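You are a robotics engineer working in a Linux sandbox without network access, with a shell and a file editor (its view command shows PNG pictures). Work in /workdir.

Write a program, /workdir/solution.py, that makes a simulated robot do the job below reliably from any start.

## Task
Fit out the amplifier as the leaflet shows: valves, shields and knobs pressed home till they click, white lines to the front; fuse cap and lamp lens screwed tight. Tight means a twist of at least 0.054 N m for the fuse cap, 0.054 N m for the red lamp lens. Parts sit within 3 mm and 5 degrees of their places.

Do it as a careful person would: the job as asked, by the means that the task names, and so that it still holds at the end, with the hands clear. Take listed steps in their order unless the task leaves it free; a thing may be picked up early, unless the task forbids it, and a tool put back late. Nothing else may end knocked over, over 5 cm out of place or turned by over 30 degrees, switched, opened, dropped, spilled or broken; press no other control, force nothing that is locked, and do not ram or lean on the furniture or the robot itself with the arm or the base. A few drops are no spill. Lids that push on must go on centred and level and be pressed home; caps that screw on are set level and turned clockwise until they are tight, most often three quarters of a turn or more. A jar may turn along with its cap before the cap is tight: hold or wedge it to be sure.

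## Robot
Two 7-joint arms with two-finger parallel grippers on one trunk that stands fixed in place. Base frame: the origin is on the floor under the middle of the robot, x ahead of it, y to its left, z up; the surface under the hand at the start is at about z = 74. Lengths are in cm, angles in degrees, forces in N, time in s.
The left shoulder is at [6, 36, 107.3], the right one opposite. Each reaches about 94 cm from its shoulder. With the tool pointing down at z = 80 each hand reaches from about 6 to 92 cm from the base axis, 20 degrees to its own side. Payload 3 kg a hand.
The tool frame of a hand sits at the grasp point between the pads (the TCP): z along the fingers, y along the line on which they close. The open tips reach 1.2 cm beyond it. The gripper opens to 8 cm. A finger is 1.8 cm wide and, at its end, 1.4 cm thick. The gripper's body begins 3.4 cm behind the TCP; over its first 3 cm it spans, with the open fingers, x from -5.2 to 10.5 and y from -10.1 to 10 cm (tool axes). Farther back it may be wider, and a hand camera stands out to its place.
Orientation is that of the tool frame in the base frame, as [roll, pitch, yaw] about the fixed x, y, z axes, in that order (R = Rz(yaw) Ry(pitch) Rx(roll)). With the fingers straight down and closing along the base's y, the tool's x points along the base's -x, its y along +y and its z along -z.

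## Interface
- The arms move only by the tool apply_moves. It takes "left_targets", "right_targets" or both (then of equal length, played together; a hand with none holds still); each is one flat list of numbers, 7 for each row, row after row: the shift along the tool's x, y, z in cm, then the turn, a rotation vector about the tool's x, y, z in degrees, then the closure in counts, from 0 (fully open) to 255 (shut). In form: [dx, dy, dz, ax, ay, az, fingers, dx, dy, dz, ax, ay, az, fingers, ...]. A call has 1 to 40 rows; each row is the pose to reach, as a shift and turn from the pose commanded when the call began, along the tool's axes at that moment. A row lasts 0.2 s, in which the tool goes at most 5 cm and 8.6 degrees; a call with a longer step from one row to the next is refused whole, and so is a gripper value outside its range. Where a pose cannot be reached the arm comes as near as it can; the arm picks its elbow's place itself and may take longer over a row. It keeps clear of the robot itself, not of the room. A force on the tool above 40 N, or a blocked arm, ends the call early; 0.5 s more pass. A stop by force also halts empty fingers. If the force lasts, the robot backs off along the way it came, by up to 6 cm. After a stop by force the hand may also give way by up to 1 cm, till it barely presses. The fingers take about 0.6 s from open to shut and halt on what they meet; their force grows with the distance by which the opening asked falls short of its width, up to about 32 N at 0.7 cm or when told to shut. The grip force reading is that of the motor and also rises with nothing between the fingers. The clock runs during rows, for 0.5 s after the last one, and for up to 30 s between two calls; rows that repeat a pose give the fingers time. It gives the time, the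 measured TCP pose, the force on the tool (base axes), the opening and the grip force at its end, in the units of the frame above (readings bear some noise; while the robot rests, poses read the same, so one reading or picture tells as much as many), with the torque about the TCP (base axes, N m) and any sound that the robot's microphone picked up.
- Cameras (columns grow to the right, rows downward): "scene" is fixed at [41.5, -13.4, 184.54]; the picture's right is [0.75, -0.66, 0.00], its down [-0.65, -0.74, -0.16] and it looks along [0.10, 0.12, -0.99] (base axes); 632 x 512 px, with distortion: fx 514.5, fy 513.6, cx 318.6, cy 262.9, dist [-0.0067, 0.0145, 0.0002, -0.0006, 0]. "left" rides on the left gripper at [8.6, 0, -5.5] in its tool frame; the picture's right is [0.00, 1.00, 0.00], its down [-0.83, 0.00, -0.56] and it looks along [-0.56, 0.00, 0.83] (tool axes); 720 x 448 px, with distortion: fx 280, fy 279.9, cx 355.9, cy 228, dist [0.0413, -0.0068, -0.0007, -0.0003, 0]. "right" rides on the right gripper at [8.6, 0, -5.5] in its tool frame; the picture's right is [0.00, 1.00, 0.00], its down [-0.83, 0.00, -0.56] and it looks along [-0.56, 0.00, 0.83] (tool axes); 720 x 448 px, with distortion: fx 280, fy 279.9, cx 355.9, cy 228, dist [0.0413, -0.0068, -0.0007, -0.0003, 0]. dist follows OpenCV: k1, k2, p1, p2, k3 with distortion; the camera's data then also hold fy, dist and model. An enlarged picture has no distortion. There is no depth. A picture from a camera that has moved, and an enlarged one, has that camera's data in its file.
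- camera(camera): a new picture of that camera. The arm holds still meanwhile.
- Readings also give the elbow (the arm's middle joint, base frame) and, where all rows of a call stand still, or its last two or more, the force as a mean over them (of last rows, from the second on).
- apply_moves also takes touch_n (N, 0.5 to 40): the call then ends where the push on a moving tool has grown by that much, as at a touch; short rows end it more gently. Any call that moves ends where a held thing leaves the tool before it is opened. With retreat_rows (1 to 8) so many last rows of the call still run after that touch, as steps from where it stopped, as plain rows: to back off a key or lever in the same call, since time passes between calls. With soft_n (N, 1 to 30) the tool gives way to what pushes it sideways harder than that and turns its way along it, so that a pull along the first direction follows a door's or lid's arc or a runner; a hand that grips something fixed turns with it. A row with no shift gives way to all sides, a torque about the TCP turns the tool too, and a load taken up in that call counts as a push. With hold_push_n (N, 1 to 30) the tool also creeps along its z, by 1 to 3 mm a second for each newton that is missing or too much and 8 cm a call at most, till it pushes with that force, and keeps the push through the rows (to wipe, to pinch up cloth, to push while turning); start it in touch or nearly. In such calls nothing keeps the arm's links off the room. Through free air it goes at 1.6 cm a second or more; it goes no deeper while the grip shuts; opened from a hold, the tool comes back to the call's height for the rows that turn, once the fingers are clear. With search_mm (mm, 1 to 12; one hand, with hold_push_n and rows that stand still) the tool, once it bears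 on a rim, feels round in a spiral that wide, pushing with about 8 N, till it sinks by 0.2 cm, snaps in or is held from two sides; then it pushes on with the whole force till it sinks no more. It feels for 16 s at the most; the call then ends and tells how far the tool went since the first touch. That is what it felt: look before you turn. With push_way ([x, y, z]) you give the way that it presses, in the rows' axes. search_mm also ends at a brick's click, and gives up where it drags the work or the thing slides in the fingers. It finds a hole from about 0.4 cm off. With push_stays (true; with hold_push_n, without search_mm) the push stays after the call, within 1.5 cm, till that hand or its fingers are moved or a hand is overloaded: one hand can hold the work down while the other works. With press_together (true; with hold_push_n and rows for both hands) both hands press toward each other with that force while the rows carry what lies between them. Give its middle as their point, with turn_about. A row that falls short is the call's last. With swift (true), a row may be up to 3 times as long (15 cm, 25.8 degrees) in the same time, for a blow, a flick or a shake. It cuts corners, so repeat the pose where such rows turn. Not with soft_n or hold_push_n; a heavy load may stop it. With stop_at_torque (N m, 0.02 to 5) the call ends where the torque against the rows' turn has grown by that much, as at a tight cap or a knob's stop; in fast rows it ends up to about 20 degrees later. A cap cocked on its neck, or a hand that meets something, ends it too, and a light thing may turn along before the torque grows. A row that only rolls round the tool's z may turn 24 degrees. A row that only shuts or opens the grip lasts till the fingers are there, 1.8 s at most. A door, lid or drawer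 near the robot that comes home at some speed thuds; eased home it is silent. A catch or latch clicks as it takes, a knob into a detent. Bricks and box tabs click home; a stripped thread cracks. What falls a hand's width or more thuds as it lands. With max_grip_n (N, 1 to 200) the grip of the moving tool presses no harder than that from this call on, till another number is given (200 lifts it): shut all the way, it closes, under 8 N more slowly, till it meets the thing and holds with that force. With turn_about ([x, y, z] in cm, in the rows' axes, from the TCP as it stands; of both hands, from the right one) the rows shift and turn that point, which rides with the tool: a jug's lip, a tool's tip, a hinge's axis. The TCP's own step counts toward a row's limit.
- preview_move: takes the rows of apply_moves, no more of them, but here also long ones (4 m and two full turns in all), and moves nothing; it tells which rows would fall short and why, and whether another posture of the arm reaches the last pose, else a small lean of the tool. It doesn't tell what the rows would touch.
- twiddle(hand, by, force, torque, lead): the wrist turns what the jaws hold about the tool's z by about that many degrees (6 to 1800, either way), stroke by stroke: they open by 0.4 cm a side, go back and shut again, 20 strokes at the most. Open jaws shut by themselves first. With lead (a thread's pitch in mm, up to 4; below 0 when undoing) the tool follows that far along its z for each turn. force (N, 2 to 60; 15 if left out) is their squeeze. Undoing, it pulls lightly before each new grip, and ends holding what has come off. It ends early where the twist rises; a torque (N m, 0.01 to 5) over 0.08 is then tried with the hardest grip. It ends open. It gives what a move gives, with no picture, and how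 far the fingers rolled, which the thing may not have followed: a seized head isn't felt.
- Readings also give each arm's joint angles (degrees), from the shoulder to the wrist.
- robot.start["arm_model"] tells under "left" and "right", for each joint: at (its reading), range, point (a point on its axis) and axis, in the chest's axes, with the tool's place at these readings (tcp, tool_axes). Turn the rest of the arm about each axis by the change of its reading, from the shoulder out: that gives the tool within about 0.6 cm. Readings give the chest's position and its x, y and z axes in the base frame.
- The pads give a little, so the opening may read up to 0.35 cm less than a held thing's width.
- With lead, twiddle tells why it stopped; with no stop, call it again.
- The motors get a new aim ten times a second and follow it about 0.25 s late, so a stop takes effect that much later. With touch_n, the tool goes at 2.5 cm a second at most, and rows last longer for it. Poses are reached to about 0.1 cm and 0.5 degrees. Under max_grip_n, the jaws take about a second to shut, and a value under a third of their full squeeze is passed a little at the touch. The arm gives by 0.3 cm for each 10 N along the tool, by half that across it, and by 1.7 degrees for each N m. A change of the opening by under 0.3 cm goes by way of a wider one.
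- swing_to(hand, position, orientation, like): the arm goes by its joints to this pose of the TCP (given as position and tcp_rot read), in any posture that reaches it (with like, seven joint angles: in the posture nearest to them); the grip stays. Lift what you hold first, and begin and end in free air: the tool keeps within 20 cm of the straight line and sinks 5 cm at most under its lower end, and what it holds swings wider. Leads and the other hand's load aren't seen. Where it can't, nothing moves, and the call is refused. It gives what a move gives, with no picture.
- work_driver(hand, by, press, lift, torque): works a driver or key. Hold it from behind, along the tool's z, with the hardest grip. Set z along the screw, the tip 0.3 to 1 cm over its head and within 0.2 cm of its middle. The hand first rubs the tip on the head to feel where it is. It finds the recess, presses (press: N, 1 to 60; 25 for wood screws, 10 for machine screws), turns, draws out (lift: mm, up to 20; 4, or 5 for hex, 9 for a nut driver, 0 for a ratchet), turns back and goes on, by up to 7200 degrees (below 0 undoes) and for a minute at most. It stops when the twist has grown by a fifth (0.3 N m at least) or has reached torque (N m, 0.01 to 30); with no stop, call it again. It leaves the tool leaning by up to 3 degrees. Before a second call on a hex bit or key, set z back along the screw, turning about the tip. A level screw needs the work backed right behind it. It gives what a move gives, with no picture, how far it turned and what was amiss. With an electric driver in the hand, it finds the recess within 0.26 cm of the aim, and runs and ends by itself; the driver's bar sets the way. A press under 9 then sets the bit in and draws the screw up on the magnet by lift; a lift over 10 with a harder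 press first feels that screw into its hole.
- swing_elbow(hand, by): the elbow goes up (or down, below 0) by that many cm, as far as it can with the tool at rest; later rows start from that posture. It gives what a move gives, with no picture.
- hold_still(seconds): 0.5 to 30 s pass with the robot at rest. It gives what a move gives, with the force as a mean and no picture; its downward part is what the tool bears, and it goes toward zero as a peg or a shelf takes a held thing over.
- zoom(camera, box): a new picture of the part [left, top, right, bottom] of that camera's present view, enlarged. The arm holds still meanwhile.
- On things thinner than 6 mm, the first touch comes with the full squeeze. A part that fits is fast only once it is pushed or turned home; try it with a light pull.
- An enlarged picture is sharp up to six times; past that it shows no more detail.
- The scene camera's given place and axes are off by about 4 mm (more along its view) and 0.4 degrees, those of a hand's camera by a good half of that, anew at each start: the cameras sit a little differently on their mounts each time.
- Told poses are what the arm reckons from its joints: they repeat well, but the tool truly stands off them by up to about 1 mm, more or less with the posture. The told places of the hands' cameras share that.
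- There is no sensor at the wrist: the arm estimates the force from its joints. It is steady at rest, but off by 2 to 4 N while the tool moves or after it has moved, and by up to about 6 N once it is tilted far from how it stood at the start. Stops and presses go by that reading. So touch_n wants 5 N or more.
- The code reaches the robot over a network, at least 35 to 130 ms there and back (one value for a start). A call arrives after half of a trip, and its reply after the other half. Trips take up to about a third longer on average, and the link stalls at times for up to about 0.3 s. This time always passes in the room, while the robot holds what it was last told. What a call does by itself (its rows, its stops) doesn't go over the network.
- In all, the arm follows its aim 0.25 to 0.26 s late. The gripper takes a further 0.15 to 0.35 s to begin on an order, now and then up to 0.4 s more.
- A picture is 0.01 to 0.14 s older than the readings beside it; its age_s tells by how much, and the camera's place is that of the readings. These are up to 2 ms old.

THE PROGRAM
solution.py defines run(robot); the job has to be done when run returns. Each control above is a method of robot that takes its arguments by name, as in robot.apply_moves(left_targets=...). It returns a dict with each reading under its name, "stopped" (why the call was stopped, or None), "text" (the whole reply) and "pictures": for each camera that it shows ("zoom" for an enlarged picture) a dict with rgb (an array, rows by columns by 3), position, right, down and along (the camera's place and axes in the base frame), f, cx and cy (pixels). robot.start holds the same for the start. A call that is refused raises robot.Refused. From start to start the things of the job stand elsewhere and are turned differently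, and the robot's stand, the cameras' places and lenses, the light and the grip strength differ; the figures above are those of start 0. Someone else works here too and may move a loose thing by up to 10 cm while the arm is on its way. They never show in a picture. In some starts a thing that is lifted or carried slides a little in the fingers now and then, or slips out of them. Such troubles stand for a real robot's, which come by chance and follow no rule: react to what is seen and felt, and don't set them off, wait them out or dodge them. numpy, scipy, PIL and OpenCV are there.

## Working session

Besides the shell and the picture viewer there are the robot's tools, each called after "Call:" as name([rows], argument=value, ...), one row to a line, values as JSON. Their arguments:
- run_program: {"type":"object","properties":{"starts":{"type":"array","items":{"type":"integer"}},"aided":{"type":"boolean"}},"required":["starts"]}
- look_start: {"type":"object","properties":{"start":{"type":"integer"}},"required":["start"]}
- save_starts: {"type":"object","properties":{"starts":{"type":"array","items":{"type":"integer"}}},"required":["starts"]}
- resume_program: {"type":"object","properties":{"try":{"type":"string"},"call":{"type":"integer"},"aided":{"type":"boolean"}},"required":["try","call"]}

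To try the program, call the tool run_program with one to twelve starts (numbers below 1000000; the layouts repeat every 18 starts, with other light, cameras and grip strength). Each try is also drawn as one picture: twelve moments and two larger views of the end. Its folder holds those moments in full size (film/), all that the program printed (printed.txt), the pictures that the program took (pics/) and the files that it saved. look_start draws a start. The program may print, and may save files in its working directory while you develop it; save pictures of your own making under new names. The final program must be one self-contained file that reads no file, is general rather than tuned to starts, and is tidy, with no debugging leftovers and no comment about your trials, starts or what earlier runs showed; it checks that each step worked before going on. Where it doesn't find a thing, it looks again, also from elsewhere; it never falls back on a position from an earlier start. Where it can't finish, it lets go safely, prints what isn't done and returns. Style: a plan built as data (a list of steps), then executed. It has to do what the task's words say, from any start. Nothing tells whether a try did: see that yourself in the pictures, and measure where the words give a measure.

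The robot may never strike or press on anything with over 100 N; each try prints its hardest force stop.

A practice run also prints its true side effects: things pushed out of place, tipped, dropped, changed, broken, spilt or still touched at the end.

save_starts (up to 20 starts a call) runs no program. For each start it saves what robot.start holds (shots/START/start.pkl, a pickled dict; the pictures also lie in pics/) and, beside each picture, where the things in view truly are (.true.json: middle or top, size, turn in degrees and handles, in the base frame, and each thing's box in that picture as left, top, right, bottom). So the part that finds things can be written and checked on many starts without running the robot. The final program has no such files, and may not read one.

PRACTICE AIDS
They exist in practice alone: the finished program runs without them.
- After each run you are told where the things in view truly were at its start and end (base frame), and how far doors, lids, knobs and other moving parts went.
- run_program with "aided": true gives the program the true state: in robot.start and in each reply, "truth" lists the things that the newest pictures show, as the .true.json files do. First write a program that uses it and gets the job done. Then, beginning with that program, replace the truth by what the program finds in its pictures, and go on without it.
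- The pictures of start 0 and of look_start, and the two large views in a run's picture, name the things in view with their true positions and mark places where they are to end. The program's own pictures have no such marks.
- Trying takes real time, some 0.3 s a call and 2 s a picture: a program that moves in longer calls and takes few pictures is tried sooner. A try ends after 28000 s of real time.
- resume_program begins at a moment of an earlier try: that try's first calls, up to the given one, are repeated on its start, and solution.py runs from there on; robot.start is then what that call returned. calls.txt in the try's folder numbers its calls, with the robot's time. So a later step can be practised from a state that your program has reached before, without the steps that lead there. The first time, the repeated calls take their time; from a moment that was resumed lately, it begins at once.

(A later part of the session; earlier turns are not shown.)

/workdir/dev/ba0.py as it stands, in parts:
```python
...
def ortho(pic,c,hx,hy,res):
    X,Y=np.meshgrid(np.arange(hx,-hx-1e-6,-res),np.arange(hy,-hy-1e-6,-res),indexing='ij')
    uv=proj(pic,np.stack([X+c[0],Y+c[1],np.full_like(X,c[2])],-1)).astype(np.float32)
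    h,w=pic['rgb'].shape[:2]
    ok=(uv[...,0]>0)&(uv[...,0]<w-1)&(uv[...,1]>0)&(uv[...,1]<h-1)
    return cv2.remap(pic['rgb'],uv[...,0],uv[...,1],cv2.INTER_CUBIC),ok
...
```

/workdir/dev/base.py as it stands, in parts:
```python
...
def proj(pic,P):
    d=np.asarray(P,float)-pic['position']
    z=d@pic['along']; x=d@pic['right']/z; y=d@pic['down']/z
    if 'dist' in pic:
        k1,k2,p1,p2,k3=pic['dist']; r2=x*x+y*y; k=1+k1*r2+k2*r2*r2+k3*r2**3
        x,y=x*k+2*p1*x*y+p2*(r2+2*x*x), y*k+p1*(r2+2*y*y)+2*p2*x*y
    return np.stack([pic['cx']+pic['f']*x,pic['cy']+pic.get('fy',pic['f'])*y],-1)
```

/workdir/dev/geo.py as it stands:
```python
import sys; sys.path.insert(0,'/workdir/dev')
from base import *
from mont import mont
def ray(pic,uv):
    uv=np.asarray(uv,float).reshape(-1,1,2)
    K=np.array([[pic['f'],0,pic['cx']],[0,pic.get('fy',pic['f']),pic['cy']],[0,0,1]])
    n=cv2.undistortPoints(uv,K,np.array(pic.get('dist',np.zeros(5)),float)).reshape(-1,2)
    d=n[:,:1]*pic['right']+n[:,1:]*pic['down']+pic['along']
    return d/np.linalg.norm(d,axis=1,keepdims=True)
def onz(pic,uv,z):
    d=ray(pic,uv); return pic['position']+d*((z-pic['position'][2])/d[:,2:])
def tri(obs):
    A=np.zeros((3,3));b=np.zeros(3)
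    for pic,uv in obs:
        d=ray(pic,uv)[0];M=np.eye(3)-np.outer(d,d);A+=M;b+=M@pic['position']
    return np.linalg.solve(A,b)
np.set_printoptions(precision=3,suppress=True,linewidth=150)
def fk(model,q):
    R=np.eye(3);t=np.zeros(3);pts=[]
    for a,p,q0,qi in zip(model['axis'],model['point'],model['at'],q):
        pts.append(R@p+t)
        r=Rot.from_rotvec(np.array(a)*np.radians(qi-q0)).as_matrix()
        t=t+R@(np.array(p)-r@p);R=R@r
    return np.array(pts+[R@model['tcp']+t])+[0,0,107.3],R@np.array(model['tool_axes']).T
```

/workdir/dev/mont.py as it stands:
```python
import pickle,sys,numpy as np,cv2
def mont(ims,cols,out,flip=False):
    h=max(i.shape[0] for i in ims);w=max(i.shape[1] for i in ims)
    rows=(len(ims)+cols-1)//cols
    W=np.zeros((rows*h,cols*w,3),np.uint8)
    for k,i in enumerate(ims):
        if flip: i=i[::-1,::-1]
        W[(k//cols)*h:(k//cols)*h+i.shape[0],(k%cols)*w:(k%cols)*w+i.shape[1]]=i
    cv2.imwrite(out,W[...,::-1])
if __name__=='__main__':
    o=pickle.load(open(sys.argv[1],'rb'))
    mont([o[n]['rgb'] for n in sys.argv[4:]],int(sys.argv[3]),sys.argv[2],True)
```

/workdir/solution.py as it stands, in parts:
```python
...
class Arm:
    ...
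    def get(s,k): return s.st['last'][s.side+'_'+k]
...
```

```bash
cd /workdir
cat > dev/ba1.py <<'EOF'
import sys; sys.path.insert(0,'/workdir/dev')
from geo import *
from ba0 import ortho
from scipy.optimize import least_squares
RES=0.025
def pins(kind):
    n=int((1.2 if kind else 0.8)/RES); X,Y=np.meshgrid(np.arange(n,-n-1,-1)*RES,np.arange(n,-n-1,-1)*RES,indexing='ij')
    T=np.ones_like(X)
    for a in (np.arange(8)*45+22.5 if kind else np.arange(-4,5)*36):
        r,h=(0.875,0.135) if kind else (0.595,0.077)
        T*=np.clip((np.hypot(X-r*np.cos(np.radians(a)),Y-r*np.sin(np.radians(a)))-h)/0.06+0.5,0,1)
    rr=np.hypot(X,Y)
    return T.astype(np.float32),((rr>0.62)&(rr<1.2) if kind else (rr<0.78)&(rr>0.4)).astype(np.float32)
def peak(S):
    i,j=np.unravel_index(np.argmax(S),S.shape)
    if min(i,j)==0 or i==S.shape[0]-1 or j==S.shape[1]-1: return i,j,0
    f=lambda a,b,c:0.5*(a-c)/(a-2*b+c)
    return i+f(*S[i-1:i+2,j]),j+f(*S[i,j-1:j+2]),S[i,j]
def corr(pic,d):
    R=np.stack([pic['right'],pic['down'],pic['along']],1); R2=R@Rot.from_rotvec(d[3:],degrees=True).as_matrix()
    return dict(pic,position=pic['position']+R@d[:3],right=R2[:,0],down=R2[:,1],along=R2[:,2])
Y0=[14,8.6,3.2,-2.8,-8.5,-14.2]
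def observe(pic,c,kind):
    T,M=pins(kind);h=(T.shape[0]//2)*RES;s=0.6
    im,ok=ortho(pic,c,h+s,h+s,RES)
    if not ok.all() or (c-pic['position'])@pic['along']<3: return None
    S=np.nan_to_num(cv2.matchTemplate(im.mean(-1).astype(np.float32),T,cv2.TM_CCOEFF_NORMED,mask=M))
    i,j,v=peak(S)
    if v<0.72: return None
    return proj(pic,c+[s-i*RES,s-j*RES,0])
def load():
  sets=[]
  for run,sides in [('003_start0',['']),('007_start0',['left_','right_']),('007_start18',['left_','right_'])]:
    o=pickle.load(open(f'/workdir/runs/{run}/out.pkl','rb'))
    for sd in sides: sets.append({n:p for n,p in o.items() if n.startswith(sd) and 'fing' not in n and 'parts' not in n})
  return sets
if __name__=='__main__':
  sets=load();obs=[]
  for si,S in enumerate(sets):
    for n,p in S.items():
        for k,y in enumerate(Y0):
            uv=observe(p,np.array([65.4,y-1,81.0 if k>2 else 80.5]),k>2)
            if uv is not None: obs.append((si,n,p,k,uv))
  print(len(obs))
  def res(x):
    P=x[:18].reshape(6,3);D=x[18:48].reshape(5,6);O=x[48:].reshape(5,3)
    return np.concatenate([(proj(corr(p,D[si]),P[k]+O[si])-uv)/p['f']*np.linalg.norm(P[k]-p['position'])*10 for si,n,p,k,uv in obs]+[O.ravel()*0.1])
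  x0=np.concatenate([np.array([[65.4,y-1,81.0] for y in Y0]).ravel(),np.zeros(45)])
  r=least_squares(res,x0,loss='soft_l1',f_scale=0.3)
  print(r.x[:18].reshape(6,3)-[66,-1,0]);print(r.x[18:48].reshape(5,6));print(r.x[48:].reshape(5,3))
  e=r.fun[:2*len(obs)].reshape(-1,2);print('rms mm',e.std())
  for si in (2,4):
    for n in sets[si]:
        m=[i for i,ob in enumerate(obs) if ob[0]==si and ob[1]==n]
        if m: print(si,n,len(m),e[m].mean(0).round(2),e[m].std(0).round(2))
  pickle.dump(r.x,open('/workdir/dev/ba1.pkl','wb'))
EOF
python3 dev/ba1.py
```

```text
266
[[ -2.912  14.787  92.239]
 [ -2.907   9.399  92.219]
 [ -2.896   3.997  92.191]
 [ -2.893  -1.907  92.889]
 [ -2.895  -7.606  92.896]
 [ -2.894 -13.303  92.899]]
[[-0.039 -0.134  0.179 -0.036 -0.094  0.302]
 [-0.016  0.004  0.098  0.175 -0.17   0.343]
 [ 0.29  -0.003  0.087 -0.004 -0.114  0.083]
 [ 0.108 -0.144 -0.145 -0.106  0.052  0.165]
 [-0.008  0.038 -0.568 -0.028 -0.181 -0.16 ]]
[[  2.264  -0.96  -11.813]
 [  2.278  -0.945 -11.708]
 [  2.312  -0.804 -11.819]
 [  2.181  -0.804 -11.75 ]
 [  2.33   -0.837 -11.863]]
rms mm 0.09288866495543588
2 right_0 5 [ 0.05 -0.03] [0.03 0.04]
2 right_1 5 [-0.05  0.01] [0.05 0.01]
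2 right_2 2 [-0.01  0.04] [0.01 0.01]
2 right_3 5 [-0.01 -0.12] [0.02 0.02]
2 right_4 5 [ 0.06 -0.03] [0.01 0.04]
2 right_5 5 [0.15 0.05] [0.05 0.08]
2 right_6 4 [-0.13 -0.19] [0.14 0.11]
2 right_7 5 [0.01 0.16] [0.1  0.06]
2 right_8 4 [-0.02  0.01] [0.09 0.01]
2 right_9 3 [0.01 0.09] [0.09 0.02]
2 right_10 2 [-0.19 -0.03] [0.05 0.  ]
2 right_11 2 [-0.04 -0.08] [0.02 0.05]
2 right_11z 2 [-0.07 -0.09] [0.01 0.02]
2 right_12 3 [0.02 0.08] [0.01 0.02]
2 right_13 5 [0.03 0.08] [0.02 0.04]
4 right_0 5 [-0.03 -0.09] [0.06 0.03]
4 right_1 5 [ 0.03 -0.  ] [0.05 0.01]
4 right_2 3 [-0.03  0.03] [0.04 0.01]
4 right_3 5 [-0.08 -0.01] [0.03 0.05]
4 right_4 6 [-0.04  0.15] [0.05 0.1 ]
4 right_5 5 [-0.22 -0.11] [0.06 0.03]
4 right_6 2 [0.01 0.13] [0.01 0.01]
4 right_7 5 [0.13 0.03] [0.13 0.01]
4 right_8 4 [0.   0.04] [0.03 0.01]
4 right_9 3 [-0.04 -0.05] [0.01 0.02]
4 right_10 2 [ 0.03 -0.24] [0.01 0.02]
4 right_11 1 [0.09 0.03] [0. 0.]
4 right_12 2 [0.   0.05] [0.01 0.01]
4 right_13 5 [0.2  0.05] [0.15 0.  ]
```

```bash
cd /workdir && cat > dev/ampcal.py <<'EOF'
import sys; sys.path.insert(0,'/workdir/dev')
from ba1 import *
x=pickle.load(open('/workdir/dev/ba1.pkl','rb'))
P=x[:18].reshape(6,3);D=x[18:48].reshape(5,6);O=x[48:].reshape(5,3)
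g=P[4]-[-0.6,-8.4,7.1]
sets=load()
for si,S in enumerate(sets):
    for n in S:
        S[n]=corr(S[n],D[si]); S[n]['position']=S[n]['position']-O[si]-g
def elev(pic,c,hw,z0,z1,res=0.01):
    d=np.array([c[0],c[1],0])-pic['position'];d[2]=0;d/=np.linalg.norm(d);s=np.array([d[1],-d[0],0])
    Z,A=np.meshgrid(np.arange(z1,z0,-res),np.arange(-hw,hw,res),indexing='ij')
    uv=proj(pic,np.array([c[0],c[1],0])+A[...,None]*s+Z[...,None]*[0,0,1]).astype(np.float32)
    return cv2.remap(pic['rgb'],uv[...,0],uv[...,1],cv2.INTER_CUBIC)
def crop(pic,c,rad,size=350,circles=(),gamma=0.6):
    uv=proj(pic,c);k=size/2/(rad*pic['f']/((np.array(c)-pic['position'])@pic['along']))
    M=np.array([[-k,0,size/2+k*uv[0]],[0,-k,size/2+k*uv[1]]])
    im=cv2.warpAffine(pic['rgb'],M,(size,size),flags=cv2.INTER_CUBIC); im=(255*(im/255)**gamma).astype(np.uint8)
    a=np.linspace(0,2*np.pi,25)
    for x,y,z,r in circles:
        q=proj(pic,np.stack([x+r*np.cos(a),y+r*np.sin(a),z+0*a],-1))@M[:,:2].T+M[:,2]
        for p in q: cv2.circle(im,tuple(int(round(v*16)) for v in p),12,(0,255,0),-1,cv2.LINE_AA,4)
    return im
EOF
python3 - <<'EOF'
import sys; sys.path.insert(0,'/workdir/dev')
from ampcal import *
print(O+g)
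S=sets[2]
ims=[]
for n in ['right_8z','right_9z','right_10z','right_12z']:
    ims.append(crop(S[n],[-6.8,-14.4,7],1.8,circles=[(-6.8,-14.4,7.5,.55),(-6.8,-14.4,7.5,.38),(-6.8,-14.4,5.8,.95)],gamma=.45))
for n in ['right_8z','right_9z','right_10z','right_12z']:
    ims.append(crop(S[n],[-6.8,-9.6,6.6],1.6,circles=[(-6.8,-9.6,7.3,.3),(-6.8,-9.6,5.8,1.0)]))
for s,n,y in [(2,'right_6z',9.4),(2,'right_7z',0),(2,'right_11z',4.7),(0,'side21',0)]:
    ims.append(crop(sets[s][n],[-6.8,y,6.4],1.2,circles=[(-6.8,y,6.9,.3),(-6.8,y,5.8,.65)]))
mont(ims,4,'/workdir/v/a.png')
EOF
```

```text
[[65.969 -1.166 73.983]
 [65.982 -1.151 74.087]
 [66.017 -1.01  73.977]
 [65.885 -1.01  74.046]
 [66.034 -1.043 73.933]]
```

View /workdir/v/a.png

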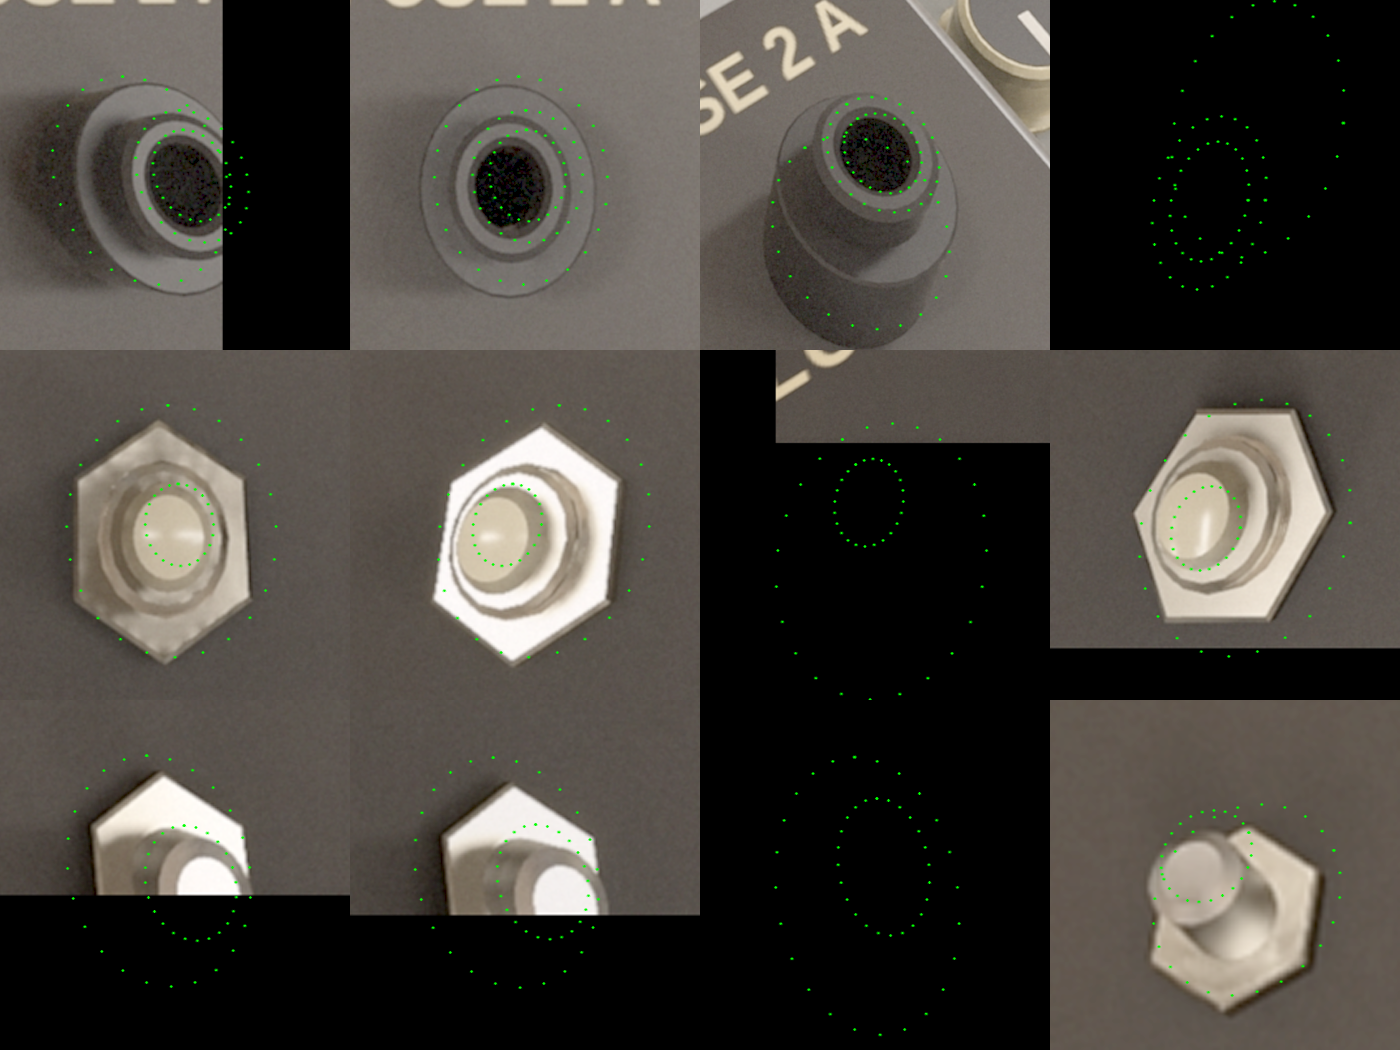

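```bash
cd /workdir && cat >> dev/ampcal.py <<'EOF'
from scipy import ndimage
def fitcircle(pics,c,r,pol,reach=(0.1,0.06,0.04),verbose=True):
    a=np.linspace(0,2*np.pi,48,endpoint=False);U=np.stack([np.cos(a),np.sin(a),0*a],-1)
    q=np.array([*c,r],float)
    for w in reach:
        obs=[]
        for p in pics:
            if (q[:3]-p['position'])@p['along']<3: continue
            t=np.linspace(-w,w,41)
            uv=proj(p,q[:3]+U[:,None]*(q[3]+t)[None,:,None])
            if uv.min()<1 or uv[...,0].max()>718 or uv[...,1].max()>446: continue
            g=ndimage.map_coordinates(cv2.GaussianBlur(p['rgb'].mean(-1),(0,0),.8),[uv[...,1],uv[...,0]],order=1)
            d=np.gradient(g,axis=1); d=d*pol if pol else abs(d)
            k=d.argmax(1);ok=(k>1)&(k<39)
            e=uv[np.arange(48),k];tt=np.roll(uv[:,20],1,0)-np.roll(uv[:,20],-1,0);n=tt[:,::-1]*[1,-1];n/=np.linalg.norm(n,axis=1)[:,None]
            obs.append((p,ok,e,n))
        f=lambda q:np.concatenate([((proj(p,q[:3]+U*q[3])-e)*n).sum(1)[ok] for p,ok,e,n in obs])
        R=least_squares(f,q,loss='cauchy',f_scale=0.5);q=R.x
    return q,len(obs),np.median(abs(R.fun)).round(2)
EOF
python3 - <<'EOF'
import sys; sys.path.insert(0,'/workdir/dev')
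from ampcal import *
Z=[p for s in (0,2,4) for p in sets[s].values() if p['f']>400]
A=[p for s in (0,2,4) for p in sets[s].values()]
print('fuse hole',fitcircle(Z,[-6.83,-14.3,7.45],.38,1))
print('fuse neck top',fitcircle(Z,[-6.83,-14.3,7.45],.5,-1,(.06,.04,.03)))
print('fuse body top',fitcircle(Z,[-6.83,-14.3,6.8],.98,-1))
for y in (14.1,9.4,4.7,0,-4.7): print('shaft',fitcircle(Z,[-6.86,y-.08,6.85],.19,-1,(.07,.05,.04,.03)))
print('bulb',fitcircle(Z,[-6.83,-9.55,7.3],.3,-1,(.06,.04,.03)))
for y in (-2.7,-8.4,-14.1): print('octal',fitcircle(Z,[-.6,y,7.1],1.5,-1),fitcircle(Z,[-.6,y,7.1],.5,1))
for y in (14,8.6,3.2): print('noval',fitcircle(Z,[-.6,y,7.1],1.2,0))
# letters
for z in (5.7,5.75,5.8,5.85):
  acc=[]
  for p in A:
    if p['f']>400: continue
    im,ok=ortho(p,[-4.5,0,z],2.2,17,0.025); g=im.mean(-1); acc.append(np.where(ok,g/np.percentile(g[ok],70) if ok.any() else 0,np.nan))
  M=np.nanmedian(acc,0); print(z,np.nanmean(np.hypot(*np.gradient(M))**2)*1e3,np.nanmedian(abs(np.array(acc)-M)[:,90:120]))
  if z==5.8: cv2.imwrite('/workdir/v/a.png',np.clip(M*150,0,255)); np.save('/workdir/dev/strip.npy',M)
EOF
```

```text
fuse hole (array([ -6.871, -14.216,   7.807,   0.389]), 6, np.float64(0.75))
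fuse neck top (array([ -6.873, -14.219,   7.629,   0.506]), 6, np.float64(0.6))
fuse body top (array([ -6.847, -14.26 ,   6.969,   0.921]), 6, np.float64(0.94))
shaft (array([-6.923, 14.035,  6.809,  0.205]), 4, np.float64(0.18))
shaft (array([-6.922,  9.287,  6.818,  0.205]), 5, np.float64(0.27))
shaft (array([-6.887,  4.607,  7.036,  0.2  ]), 6, np.float64(0.25))
shaft (array([-6.891, -0.087,  7.012,  0.202]), 6, np.float64(0.24))
shaft (array([-6.891, -4.784,  7.024,  0.204]), 7, np.float64(0.32))
bulb (array([-6.901, -9.499,  7.356,  0.302]), 9, np.float64(0.5))
octal (array([-0.603, -2.7  ,  7.084,  1.49 ]), 8, np.float64(0.28)) (array([-0.604, -2.753,  7.057,  0.465]), 8, np.float64(0.38))
octal (array([-0.604, -8.388,  7.094,  1.483]), 4, np.float64(0.24)) (array([-0.611, -8.447,  7.063,  0.467]), 4, np.float64(0.42))
octal (array([ -0.602, -14.063,   7.115,   1.486]), 2, np.float64(0.28)) (array([ -0.608, -14.06 ,   7.152,   0.5  ]), 2, np.float64(0.41))
noval (array([-0.626, 13.997,  7.147,  1.23 ]), 5, np.float64(0.33))
noval (array([-0.568,  8.605,  7.123,  1.193]), 7, np.float64(0.4))
noval (array([-0.558,  3.228,  7.116,  1.194]), 11, np.float64(0.4))
5.7 3.3759187943550253 0.060403325469048474
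5.75 3.0963730175613433 0.06482721260872681
5.8 2.860678038924804 0.06974733108582676
5.85 2.683170716814185 0.07463314812656224[ WARN:0@6.106] global loadsave.cpp:1063 imwrite_ Unsupported depth image for selected encoder is fallbacked to CV_8U.
```

View /workdir/v/a.png

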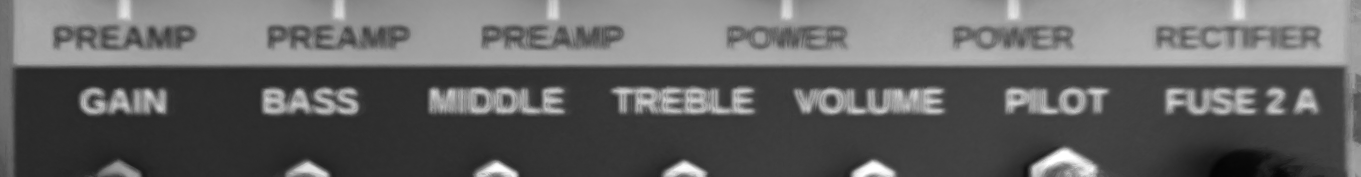

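```bash
cd /workdir && python3 - <<'EOF' 2>&1 | grep -v -i warn
import sys; sys.path.insert(0,'/workdir/dev')
from ampcal import *
Z=[p for s in (0,2,4) for p in sets[s].values() if p['f']>400]
A=[p for s in (0,2,4) for p in sets[s].values()]
for z in (5.4,5.45,5.5,5.55,5.6):
  acc=[]
  for p in A:
    if p['f']>400: continue
    im,ok=ortho(p,[-4.5,0,z],2.2,17,0.025); g=im.mean(-1); acc.append(np.where(ok,g/np.percentile(g[ok],70) if ok.any() else 0,np.nan))
  M=np.nanmedian(acc,0); print(z,np.nanmean(np.hypot(*np.gradient(M))**2)*1e3)
  if z==5.5: np.save('/workdir/dev/strip.npy',M)
print('fuse hole',fitcircle(Z,[-6.9,-14.2,7.7],.38,1,(.05,.03,.03)))
print('fuse neck top',fitcircle(Z,[-6.9,-14.2,7.7],.51,-1,(.05,.03,.03)))
print('fuse body top',fitcircle(Z,[-6.9,-14.2,6.9],.9,-1,(.07,.04,.03)))
def wire(p,boxes,cyls):
    im=(255*(p['rgb']/255)**.6).astype(np.uint8)
    def line(a,b):
        q=proj(p,np.linspace(a,b,12))
        if ((np.linspace(a,b,12)-p['position'])@p['along']).min()>4: cv2.polylines(im,[(q*16).astype(np.int32)],False,(0,255,0),1,cv2.LINE_AA,4)
    for x0,x1,y0,y1,z0,z1 in boxes:
        for x in (x0,x1):
            for y in (y0,y1): line([x,y,z0],[x,y,z1])
            for z in (z0,z1): line([x,y0,z],[x,y1,z])
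        for y in (y0,y1):
            for z in (z0,z1): line([x0,y,z],[x1,y,z])
    for x,y,r,z in cyls:
        a=np.linspace(0,6.283,13)
        for i in range(12): line([x+r*np.cos(a[i]),y+r*np.sin(a[i]),z],[x+r*np.cos(a[i+1]),y+r*np.sin(a[i+1]),z])
    return im
B=[(-9.3,9.3,-16.7,16.7,0.6,5.5),(5.1,7.7,5.1,11.9,5.5,11.1),(5.3,7.9,-13.7,-5.3,5.5,12.5),(3.9,8.9,6,11,6.3,10.3),(4.1,9.1,-12.8,-6.2,6.3,11.7)]
C=[(6.6,0,1.75,10.3)]
mont([wire(sets[s][n],B,C) for s,n in [(0,'top0'),(0,'top2'),(0,'side'),(2,'right_12')]],2,'/workdir/v/a.png',True)
EOF
```

```text
5.4 2.626916872790541
5.45 2.910953574858813
5.5 3.239673467678971
5.55 3.5735089222926866
5.6 3.7914808899462744
fuse hole (array([ -6.888, -14.195,   7.741,   0.4  ]), 6, np.float64(0.65))
fuse neck top (array([ -6.898, -14.21 ,   7.779,   0.526]), 6, np.float64(0.37))
fuse body top (array([ -6.9  , -14.21 ,   7.066,   0.876]), 6, np.float64(0.41))
```

View /workdir/v/a.png

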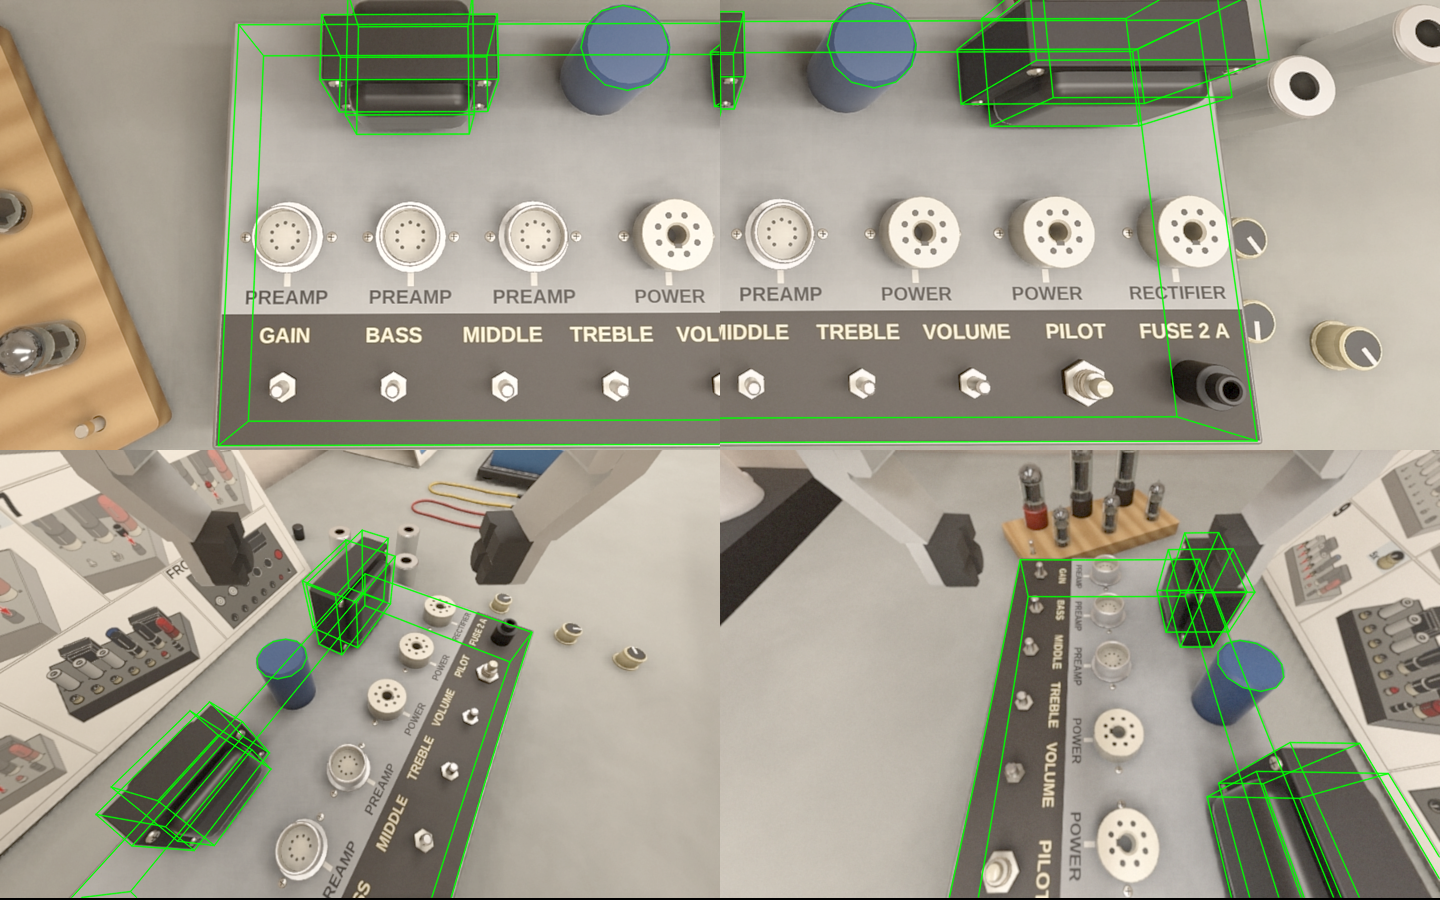

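```bash
cd /workdir
mkdir -p src && cat > src/00_head.py <<'EOF'
"""Fit out the valve amplifier in the order of its leaflet.

Lengths are in cm and angles in degrees. The amplifier's frame has x toward its back, y to
the left and z up from the table. A hand's attitude is a yaw about the vertical and a lean
about its closing axis; a positive lean tips the hand toward its camera's side.
"""
import math
from dataclasses import dataclass, field, replace

import cv2
import numpy as np
from scipy.optimize import least_squares
from scipy.spatial.transform import Rotation

TABLE = 74.0
UP = np.array([0.0, 0.0, 1.0])

# The amplifier.
DECK = 5.6
VALVE_ROW, FRONT_ROW = -0.6, -6.9
PREAMP_SOCKETS = (14.0, 8.6, 3.2)
OCTAL_SOCKETS = (-2.7, -8.4, -14.1)
SHAFTS = (14.0, 9.3, 4.6, -0.1, -4.8)
PILOT_LAMP, FUSE_HOLDER = -9.5, -14.2
PREAMP_FACE, OCTAL_FACE = 6.42, 7.1
PANEL_EDGE = -3.95
LABELS = ([(-4.8, y) for y in SHAFTS + (PILOT_LAMP, FUSE_HOLDER)]
          + [(-3.3, y) for y in PREAMP_SOCKETS + OCTAL_SOCKETS])


class Trouble(Exception):
    """A step did not work as it should."""
EOF
cat > src/10_geom.py <<'EOF'


# ---------------------------------------------------------------- geometry

def about_z(angle):
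    c, s = math.cos(math.radians(angle)), math.sin(math.radians(angle))
    return np.array([[c, -s, 0], [s, c, 0], [0, 0, 1.0]])


def about_y(angle):
    c, s = math.cos(math.radians(angle)), math.sin(math.radians(angle))
    return np.array([[c, 0, s], [0, 1.0, 0], [-s, 0, c]])


def wrap(angle):
    return (angle + 180.0) % 360.0 - 180.0


def unit(v):
    return v / np.maximum(np.linalg.norm(v, axis=-1, keepdims=True), 1e-9)


def bearing(v):
    return math.degrees(math.atan2(v[1], v[0]))


def heading(angle):
    angle = np.radians(angle)
    return np.stack([np.cos(angle), np.sin(angle), np.zeros_like(angle)], -1)


@dataclass(frozen=True)
class Frame:
    """A level frame: its origin and its turn about the vertical."""
    origin: np.ndarray
    yaw: float = 0.0

    def to_base(self, points):
        return np.asarray(points, float) @ about_z(self.yaw).T + self.origin

    def from_base(self, points):
        return (np.asarray(points, float) - self.origin) @ about_z(self.yaw)

    def at(self, x, y, z):
        return Frame(self.to_base([x, y, z]), self.yaw)


@dataclass(frozen=True)
class Pose:
    """A hand's pose. The yaw is not wrapped: it tells how far the wrist is wound."""
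    point: np.ndarray
    yaw: float = 0.0
    lean: float = 0.0

    @property
    def axes(self):
        return about_z(self.yaw) @ about_y(-self.lean) @ np.diag([-1.0, 1.0, -1.0])

    def shifted(self, shift):
        return Pose(self.point + shift, self.yaw, self.lean)

    def raised(self, height):
        return self.shifted(UP * height)

    def toward(self, other, share):
        return Pose(self.point + share * (other.point - self.point),
                    self.yaw + share * (other.yaw - self.yaw),
                    self.lean + share * (other.lean - self.lean))

    def turned(self, pivot, angle):
        return Pose(pivot + about_z(angle) @ (self.point - pivot), self.yaw + angle, self.lean)

    def to_base(self, points):
        return np.asarray(points, float) @ self.axes.T + self.point

    def from_base(self, points):
        return (np.asarray(points, float) - self.point) @ self.axes
EOF
cat > src/20_view.py <<'EOF'


# ---------------------------------------------------------------- pictures

class View:
    """A picture, levelled in brightness, and the camera that took it."""

    def __init__(self, picture, mount=np.zeros(6)):
        rgb = np.asarray(picture["rgb"], np.float32)
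        self.rgb = rgb / max(float(np.percentile(rgb[::4, ::4].mean(-1), 75)), 4.0)
        self.gray = self.rgb.mean(-1)
        self.size = np.array(self.gray.shape[::-1])
        self.focal = np.array([picture["f"], picture.get("fy", picture["f"])])
        self.centre = np.array([picture["cx"], picture["cy"]])
        self.dist = np.array(picture.get("dist", np.zeros(5)), float)
        self.told_eye = np.array(picture["position"], float)
        self.told_axes = np.stack([picture[k] for k in ("right", "down", "along")], 1)
        self.remount(mount)

    def remount(self, mount):
        """Correct the camera's told place by a shift and a turn in its own axes."""
        self.eye = self.told_eye + self.told_axes @ mount[:3]
        self.axes = self.told_axes @ cv2.Rodrigues(np.radians(mount[3:]))[0]

    def project(self, points):
        local = (np.asarray(points, float) - self.eye) @ self.axes
        depth = np.maximum(local[..., 2], 0.01)
        x, y = np.clip(local[..., 0] / depth, -1.7, 1.7), np.clip(local[..., 1] / depth, -1.7, 1.7)
        k1, k2, p1, p2, k3 = self.dist
        r2 = x * x + y * y
        k = 1 + r2 * (k1 + r2 * (k2 + r2 * k3))
        bent = np.stack([x * k + 2 * p1 * x * y + p2 * (r2 + 2 * x * x),
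                         y * k + p1 * (r2 + 2 * y * y) + 2 * p2 * x * y], -1)
        return bent * self.focal + self.centre

    def shows(self, points, margin=2):
        pixels = self.project(points)
        return ((pixels >= margin) & (pixels <= self.size - 1 - margin)).all(-1)

    def sample(self, image, points):
        """The image's values at a 2-D array of points in space."""
        pixels = self.project(points).astype(np.float32)
        return cv2.remap(image, pixels[..., 0], pixels[..., 1], cv2.INTER_LINEAR,
                         borderMode=cv2.BORDER_REPLICATE)

    def pixel_size(self, point):
        return float(np.linalg.norm(point - self.eye) / self.focal[0])


def grid(half_x, half_y, pitch):
    """Points of a level patch about the origin; rows run along x, columns along y."""
    nx, ny = round(half_x / pitch), round(half_y / pitch)
    x, y = np.mgrid[-nx:nx + 1, -ny:ny + 1] * pitch
    return np.stack([x, y, np.zeros_like(x)], -1)


def disc(points, centre, radius, soft):
    """1 inside a disc and 0 outside it, with a soft edge."""
    distance = np.hypot(points[..., 0] - centre[0], points[..., 1] - centre[1])
    return np.clip((radius - distance) / soft + 0.5, 0, 1)


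def correlate(image, pattern, mask=None):
    mask = None if mask is None else mask.astype(np.float32)
    scores = cv2.matchTemplate(image.astype(np.float32), pattern.astype(np.float32),
                               cv2.TM_CCOEFF_NORMED, mask=mask)
    return np.where(np.abs(scores) <= 1.001, scores, 0.0)


def peak(scores):
    """The best score and its offset from the middle of the map, to a fraction of a cell."""
    i, j = np.unravel_index(np.argmax(scores), scores.shape)
    if min(i, j) == 0 or i == scores.shape[0] - 1 or j == scores.shape[1] - 1:
        return 0.0, np.zeros(2)
    fine = [0.5 * (a - c) / min(a - 2 * b + c, -1e-9)
            for a, b, c in (scores[i - 1:i + 2, j], scores[i, j - 1:j + 2])]
    return float(scores[i, j]), np.array([i, j]) + fine - (np.array(scores.shape) - 1) / 2
EOF
cat > src/25_amp.py <<'EOF'


# ---------------------------------------------------------------- seeing the amplifier

MARK_PITCH = 0.025


@dataclass
class Mark:
    """A flat pattern at a known place on the amplifier."""
    place: tuple
    pattern: np.ndarray
    mask: np.ndarray = None


def pin_holes(points, y, octal, soft):
    ring, hole = (0.875, 0.135) if octal else (0.595, 0.077)
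    angles = np.arange(8) * 45.0 + 22.5 if octal else np.arange(-4, 5) * 36.0
    return sum(disc(points, way * ring + [0, y, 0], hole, soft) for way in heading(angles))


def socket_marks():
    marks = []
    for octal, sockets, face, inner, outer in ((False, PREAMP_SOCKETS, PREAMP_FACE, 0.4, 0.78),
                                               (True, OCTAL_SOCKETS, OCTAL_FACE, 0.62, 1.2)):
        points = grid(outer, outer, MARK_PITCH)
        radius = np.linalg.norm(points, axis=-1)
        pattern = 1 - pin_holes(points, 0.0, octal, 0.06)
        marks += [Mark((VALVE_ROW, y, face), pattern, (radius > inner) & (radius < outer))
                  for y in sockets]
    return marks


def label_marks(views, amp):
    """Learn the look of the deck's lettering, which stays in sight when the sockets are full."""
    marks = []
    for x, y in LABELS:
        points = amp.at(x, y, DECK).to_base(grid(0.5, 1.9, MARK_PITCH))
        patches = [view.sample(view.gray, points) for view in views if view.shows(points).all()]
        if len(patches) >= 2:
            patches = [(p - p.mean()) / (p.std() + 1e-6) for p in patches]
            marks.append(Mark((x, y, DECK), np.median(patches, 0)))
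    return marks


def sight_marks(view, amp, marks, slack=0.6):
    """Pairs of a mark's place on the amplifier and the pixel at which the view shows it."""
    sightings = []
    for mark in marks:
        frame = amp.at(*mark.place)
        half = (np.array(mark.pattern.shape) - 1) / 2 * MARK_PITCH
        if not view.shows(frame.to_base(grid(*half, 0.25))).all():
            continue
        patch = view.sample(view.gray, frame.to_base(grid(*(half + slack), MARK_PITCH)))
        score, offset = peak(correlate(patch, mark.pattern, mark.mask))
        if score > 0.72:
            pixel = view.project(frame.to_base([*(offset * MARK_PITCH), 0]))
            sightings.append((mark.place, pixel))
    return sightings


def sighting_errors(view, amp, sightings):
    places = amp.to_base([place for place, _ in sightings])
    misses = view.project(places) - [pixel for _, pixel in sightings]
    return (misses * ((places - view.eye) @ view.axes[:, 2:]) / view.focal).ravel()


def spot_amplifier(view, around):
    """Search a wide view for the amplifier; gives its frame, or None."""
    pitch = 0.2
    strip, tops = grid(5.6, 18.0, pitch) + [-3.6, 0, 0], grid(2.0, 7.8, pitch)
    panel = (strip[..., 0] < PANEL_EDGE) & (np.abs(strip[..., 1]) < 16.7)
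    deck = 1.0 - panel + sum(disc(strip, (FRONT_ROW, y), 0.6, pitch) for y in SHAFTS)
    sockets = sum(disc(tops, (0, y), 1.5, pitch) - 2 * disc(tops, (0, y), 0.45, pitch)
                  - pin_holes(tops, y, True, pitch) for y in (-5.7, 0.0, 5.7))
    image = np.log(view.gray + 0.1)
    best, found = 1.15, None
    for yaw in np.arange(-30.0, 31.0, 2.5):
        frame = Frame(np.array([around[0], around[1], TABLE]), yaw)
        scores = 0
        for pattern, place in ((deck, (-3.6, 0, DECK)),
                               (sockets, (VALVE_ROW, OCTAL_SOCKETS[1], OCTAL_FACE))):
            half = (np.array(pattern.shape) - 1) / 2 * pitch + [18, 24]
            patch = view.sample(image, frame.at(*place).to_base(grid(*half, pitch)))
            scores = scores + correlate(patch, pattern)
        score, offset = peak(scores)
        if score > best:
            best, found = score, frame.at(*(offset * pitch), 0)
    return found


def refit_amplifier(view, amp, marks, slack=0.6):
    """The amplifier's frame as one view shows it, or None if it is not about where expected."""
    sightings = sight_marks(view, amp, marks, slack)
    if len(sightings) < 3:
        return None

    def frame(p):
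        return Frame(amp.origin + p[:3], amp.yaw + p[3])

    def errors(p):
        return np.append(sighting_errors(view, frame(p), sightings), p * [0.01, 0.01, 0.05, 0.02])

    fit = least_squares(errors, np.zeros(4), loss="soft_l1", f_scale=0.015)
    return frame(fit.x) if np.median(np.abs(fit.fun[:-4])) < 0.04 else None


def calibrate(views, amp, marks):
    """Solve for the amplifier's frame and for how the camera sits on its mount."""
    mount = np.zeros(6)
    for slack in (1.0, 0.4):
        seen = [(view, sight_marks(view, amp, marks, slack)) for view in views]
        seen = [(view, sightings) for view, sightings in seen if len(sightings) >= 2]
        if len(seen) < 4:
            raise Trouble("the amplifier's sockets are not seen clearly")

        def errors(p):
            for view in views:
                view.remount(p[:6])
            frame = Frame(p[6:9], p[9])
            return np.concatenate([sighting_errors(view, frame, s) for view, s in seen]
                                  + [p[:6] * 0.02, [(p[8] - TABLE) * 0.05]])

        fit = least_squares(errors, np.r_[mount, amp.origin, amp.yaw], loss="soft_l1", f_scale=0.03)
        mount, amp = fit.x[:6], Frame(fit.x[6:9], fit.x[9])
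        misfit = np.median(np.abs(errors(fit.x)))
    if misfit > 0.04:
        raise Trouble("the views of the amplifier do not agree")
    return amp, mount
EOF
cat > src/30_arm.py <<'EOF'


# ---------------------------------------------------------------- the arms

CAMERA = np.array([8.6, 0.0, -5.5])
FULL_GAP = 8.0
ARM_SPAN = 71.9
WRIST_BACK, WRIST_ASIDE = 20.7, 8.8


class Arm:
    """One arm with its gripper and its camera."""

    def __init__(self, robot, side, readings):
        self.robot, self.side, self.readings = robot, side, readings
        self.sign = 1.0 if side == "left" else -1.0
        self.shoulder = np.array([6.0, 36.0 * self.sign, 107.3])
        self.mount = np.zeros(6)
        self.amp = None
        self.opening = FULL_GAP
        self.aim = Pose(np.zeros(3))
        self.aim = self.pose
        self.aim_axes = self.axes

    def read(self, name):
        return np.array(self.readings[f"{self.side}_{name}"], float)

    @property
    def axes(self):
        return Rotation.from_euler("xyz", self.read("tcp_rot"), degrees=True).as_matrix()

    @property
    def pose(self):
        axes = self.axes
        yaw = self.aim.yaw + wrap(bearing(axes[:, 1]) - 90 - self.aim.yaw)
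        return Pose(self.read("position"), yaw, math.degrees(math.atan2(-axes[2, 0], -axes[2, 2])))

    @property
    def gap(self):
        return float(self.read("finger_gap"))

    @property
    def force(self):
        return self.read("ft_force")

    def slack(self, pose):
        """How much farther the arm could stretch at a pose; negative if it can't get there."""
        axes = pose.axes
        back = self.shoulder - (pose.point - WRIST_BACK * axes[:, 2])
        aside = unit(back - (back @ axes[:, 2]) * axes[:, 2])
        rough = pose.yaw - bearing(-back)
        wound = rough + wrap(bearing(aside @ axes) - rough)
        if not -192 < self.sign * wound < 102:
            return -10.0
        span = float(np.linalg.norm(back - WRIST_ASIDE * aside))
        return min(ARM_SPAN - span, span - 26.0)

    def send(self, poses, **options):
        """Play poses, one a row, and note where the hand is told to be afterwards."""
        closure = 255.0 * (1 - self.opening / FULL_GAP)
        rows = []
        for pose in poses:
            turn = Rotation.from_matrix(self.aim_axes.T @ pose.axes).as_rotvec(degrees=True)
            rows += [*((pose.point - self.aim.point) @ self.aim_axes), *turn, closure]
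        reply = self.robot.apply_moves(**{f"{self.side}_targets": [float(v) for v in rows]},
                                       **options)
        self.readings.update(reply)
        self.aim, self.aim_axes = poses[-1], poses[-1].axes
        return reply

    def resync(self):
        self.aim, self.aim_axes = self.pose, self.axes

    def glide(self, *goals, pace=3.0, **options):
        poses = []
        start = self.aim
        for goal in goals:
            turn = math.hypot(goal.yaw - start.yaw, goal.lean - start.lean)
            length = np.linalg.norm(goal.point - start.point)
            count = max(2, math.ceil(1.5 * max(length / pace, turn / 7.5)))
            shares = np.arange(1, count + 1) / count
            poses += [start.toward(goal, s * s * (3 - 2 * s)) for s in shares]
            start = goal
        for first in range(0, len(poses), 40):
            reply = self.send(poses[first:first + 40], **options)
            if reply["stopped"] or "out of reach" in reply["text"]:
                self.resync()
                break
        return reply

    def set_fingers(self, opening, squeeze=200):
        self.opening = float(np.clip(opening, 0.0, FULL_GAP))
        return self.send([self.aim], max_grip_n=squeeze)

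    def rest(self, seconds=0.5):
        reply = self.robot.hold_still(seconds=seconds)
        self.readings.update(reply)
        return reply

    def look(self, at=None, radius=3.0):
        """A picture from the hand, enlarged to a ball about a point if one is given."""
        if at is None:
            self.whole = View(self.robot.camera(camera=self.side)["pictures"][self.side], self.mount)
            self.whole_pose = self.aim
            return self.whole
        point = self.whole_pose.to_base(self.aim.from_base(at))
        size = self.whole.size
        depth = max((point - self.whole.eye) @ self.whole.axes[:, 2], 1.0)
        half = size / size[1] * np.clip(radius * self.whole.focal[0] / depth, size[1] / 12, size[1] / 2.4)
        middle = np.clip(self.whole.project(point), half, size - half)
        box = [int(v) for v in (*(middle - half), *(middle + half))]
        return View(self.robot.zoom(camera=self.side, box=box)["pictures"]["zoom"], self.mount)
EOF
cat > build.sh <<'EOF'
#!/bin/bash
cd /workdir; cat src/*.py "$@" > solution.py; cat src/*.py > dev/lib.py; python3 -m py_compile solution.py
EOF
chmod +x build.sh; ./build.sh; python3 - <<'EOF'
import sys,pickle,time; sys.path.insert(0,'/workdir/dev')
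from lib import *
np.set_printoptions(precision=2,suppress=True)
M=socket_marks()
for s in range(18):
    o=pickle.load(open(f'/workdir/survey/{s}.pkl','rb'));out=[]
    for k in ('R3','L1','S'):
        t=time.time();v=View(o[k]);a=spot_amplifier(v,(66,0)); b=a and refit_amplifier(v,a,M,1.0)
        out.append(f"{a and (a.origin[:2],float(a.yaw))} {b is not None}")
    print(s,*out,round(time.time()-t,1))
o=pickle.load(open('/workdir/runs/007_start18/out.pkl','rb'))
vs=[View(o[f'right_{i}']) for i in range(6)]
print(calibrate(vs,spot_amplifier(vs[0],(66,0)),M))
EOF
```

```text
0 (array([66.  , -1.26]), 0.0) True (array([66.12, -1.2 ]), 0.0) True (array([66.1 , -1.19]), 0.0) True 0.4
1 (array([66.01, -0.88]), 0.0) True (array([65.94, -1.19]), 0.0) True (array([66.25, -1.06]), 0.0) False 0.3
2 (array([65.98,  4.07]), 0.0) True (array([65.82,  3.77]), 0.0) True (array([65.75,  4.67]), 0.0) True 0.3
3 (array([70.73,  3.81]), 0.0) True (array([70.93,  3.73]), 0.0) True (array([71.01,  4.01]), 0.0) True 0.3
4 (array([70.84, -5.88]), 0.0) True (array([70.34, -6.02]), 0.0) True (array([71.95, -6.14]), 0.0) True 0.3
5 (array([65.82,  3.84]), 0.0) True (array([65.95,  3.74]), 0.0) True (array([66.84, 11.03]), 0.0) False 0.3
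6 (array([65.72, -1.02]), 0.0) True (array([66.19, -0.65]), 0.0) True (array([66.22, -0.51]), 0.0) False 0.4
7 (array([65.89, -0.98]), 0.0) True (array([65.86, -1.05]), 0.0) True None False 0.3
8 (array([66.03,  8.76]), 0.0) True (array([66.04,  8.95]), 0.0) True (array([65.42,  7.7 ]), 0.0) False 0.3
9 (array([65.79,  8.92]), 0.0) True (array([65.87,  9.  ]), 0.0) True (array([66.68,  9.31]), 0.0) False 0.3
10 (array([70.78,  3.86]), 0.0) True (array([70.7 ,  4.16]), 0.0) True (array([70.64,  4.95]), 0.0) True 0.3
11 (array([65.99, -0.99]), 0.0) True (array([65.93, -1.23]), 0.0) True (array([64.99, -0.86]), 0.0) True 0.3
12 (array([65.8 ,  8.95]), 0.0) True (array([65.6 ,  8.67]), 0.0) True (array([67.18, 11.89]), 0.0) False 0.3
13 (array([65.84, -6.06]), 0.0) True (array([66.19, -6.14]), 0.0) True (array([66.75, -5.58]), 0.0) False 0.3
14 (array([65.77, -0.84]), 0.0) True (array([66.22, -1.21]), 0.0) True None False 0.2
15 (array([66.1 , -6.04]), 0.0) True (array([65.98, -6.32]), 0.0) True (array([66.89, -5.46]), 0.0) True 0.3
16 (array([66.23, -0.97]), 0.0) True (array([66.06, -1.02]), 0.0) True None False 0.2
17 (array([65.99, -0.81]), 0.0) True (array([65.63, -0.66]), 0.0) True (array([66.77, -1.1 ]), 0.0) False 0.3
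(Frame(origin=array([66.05, -1.05, 73.93]), yaw=np.float64(-0.12400179117101333)), array([-0.03,  0.08, -0.56,  0.05, -0.18, -0.03]))
```

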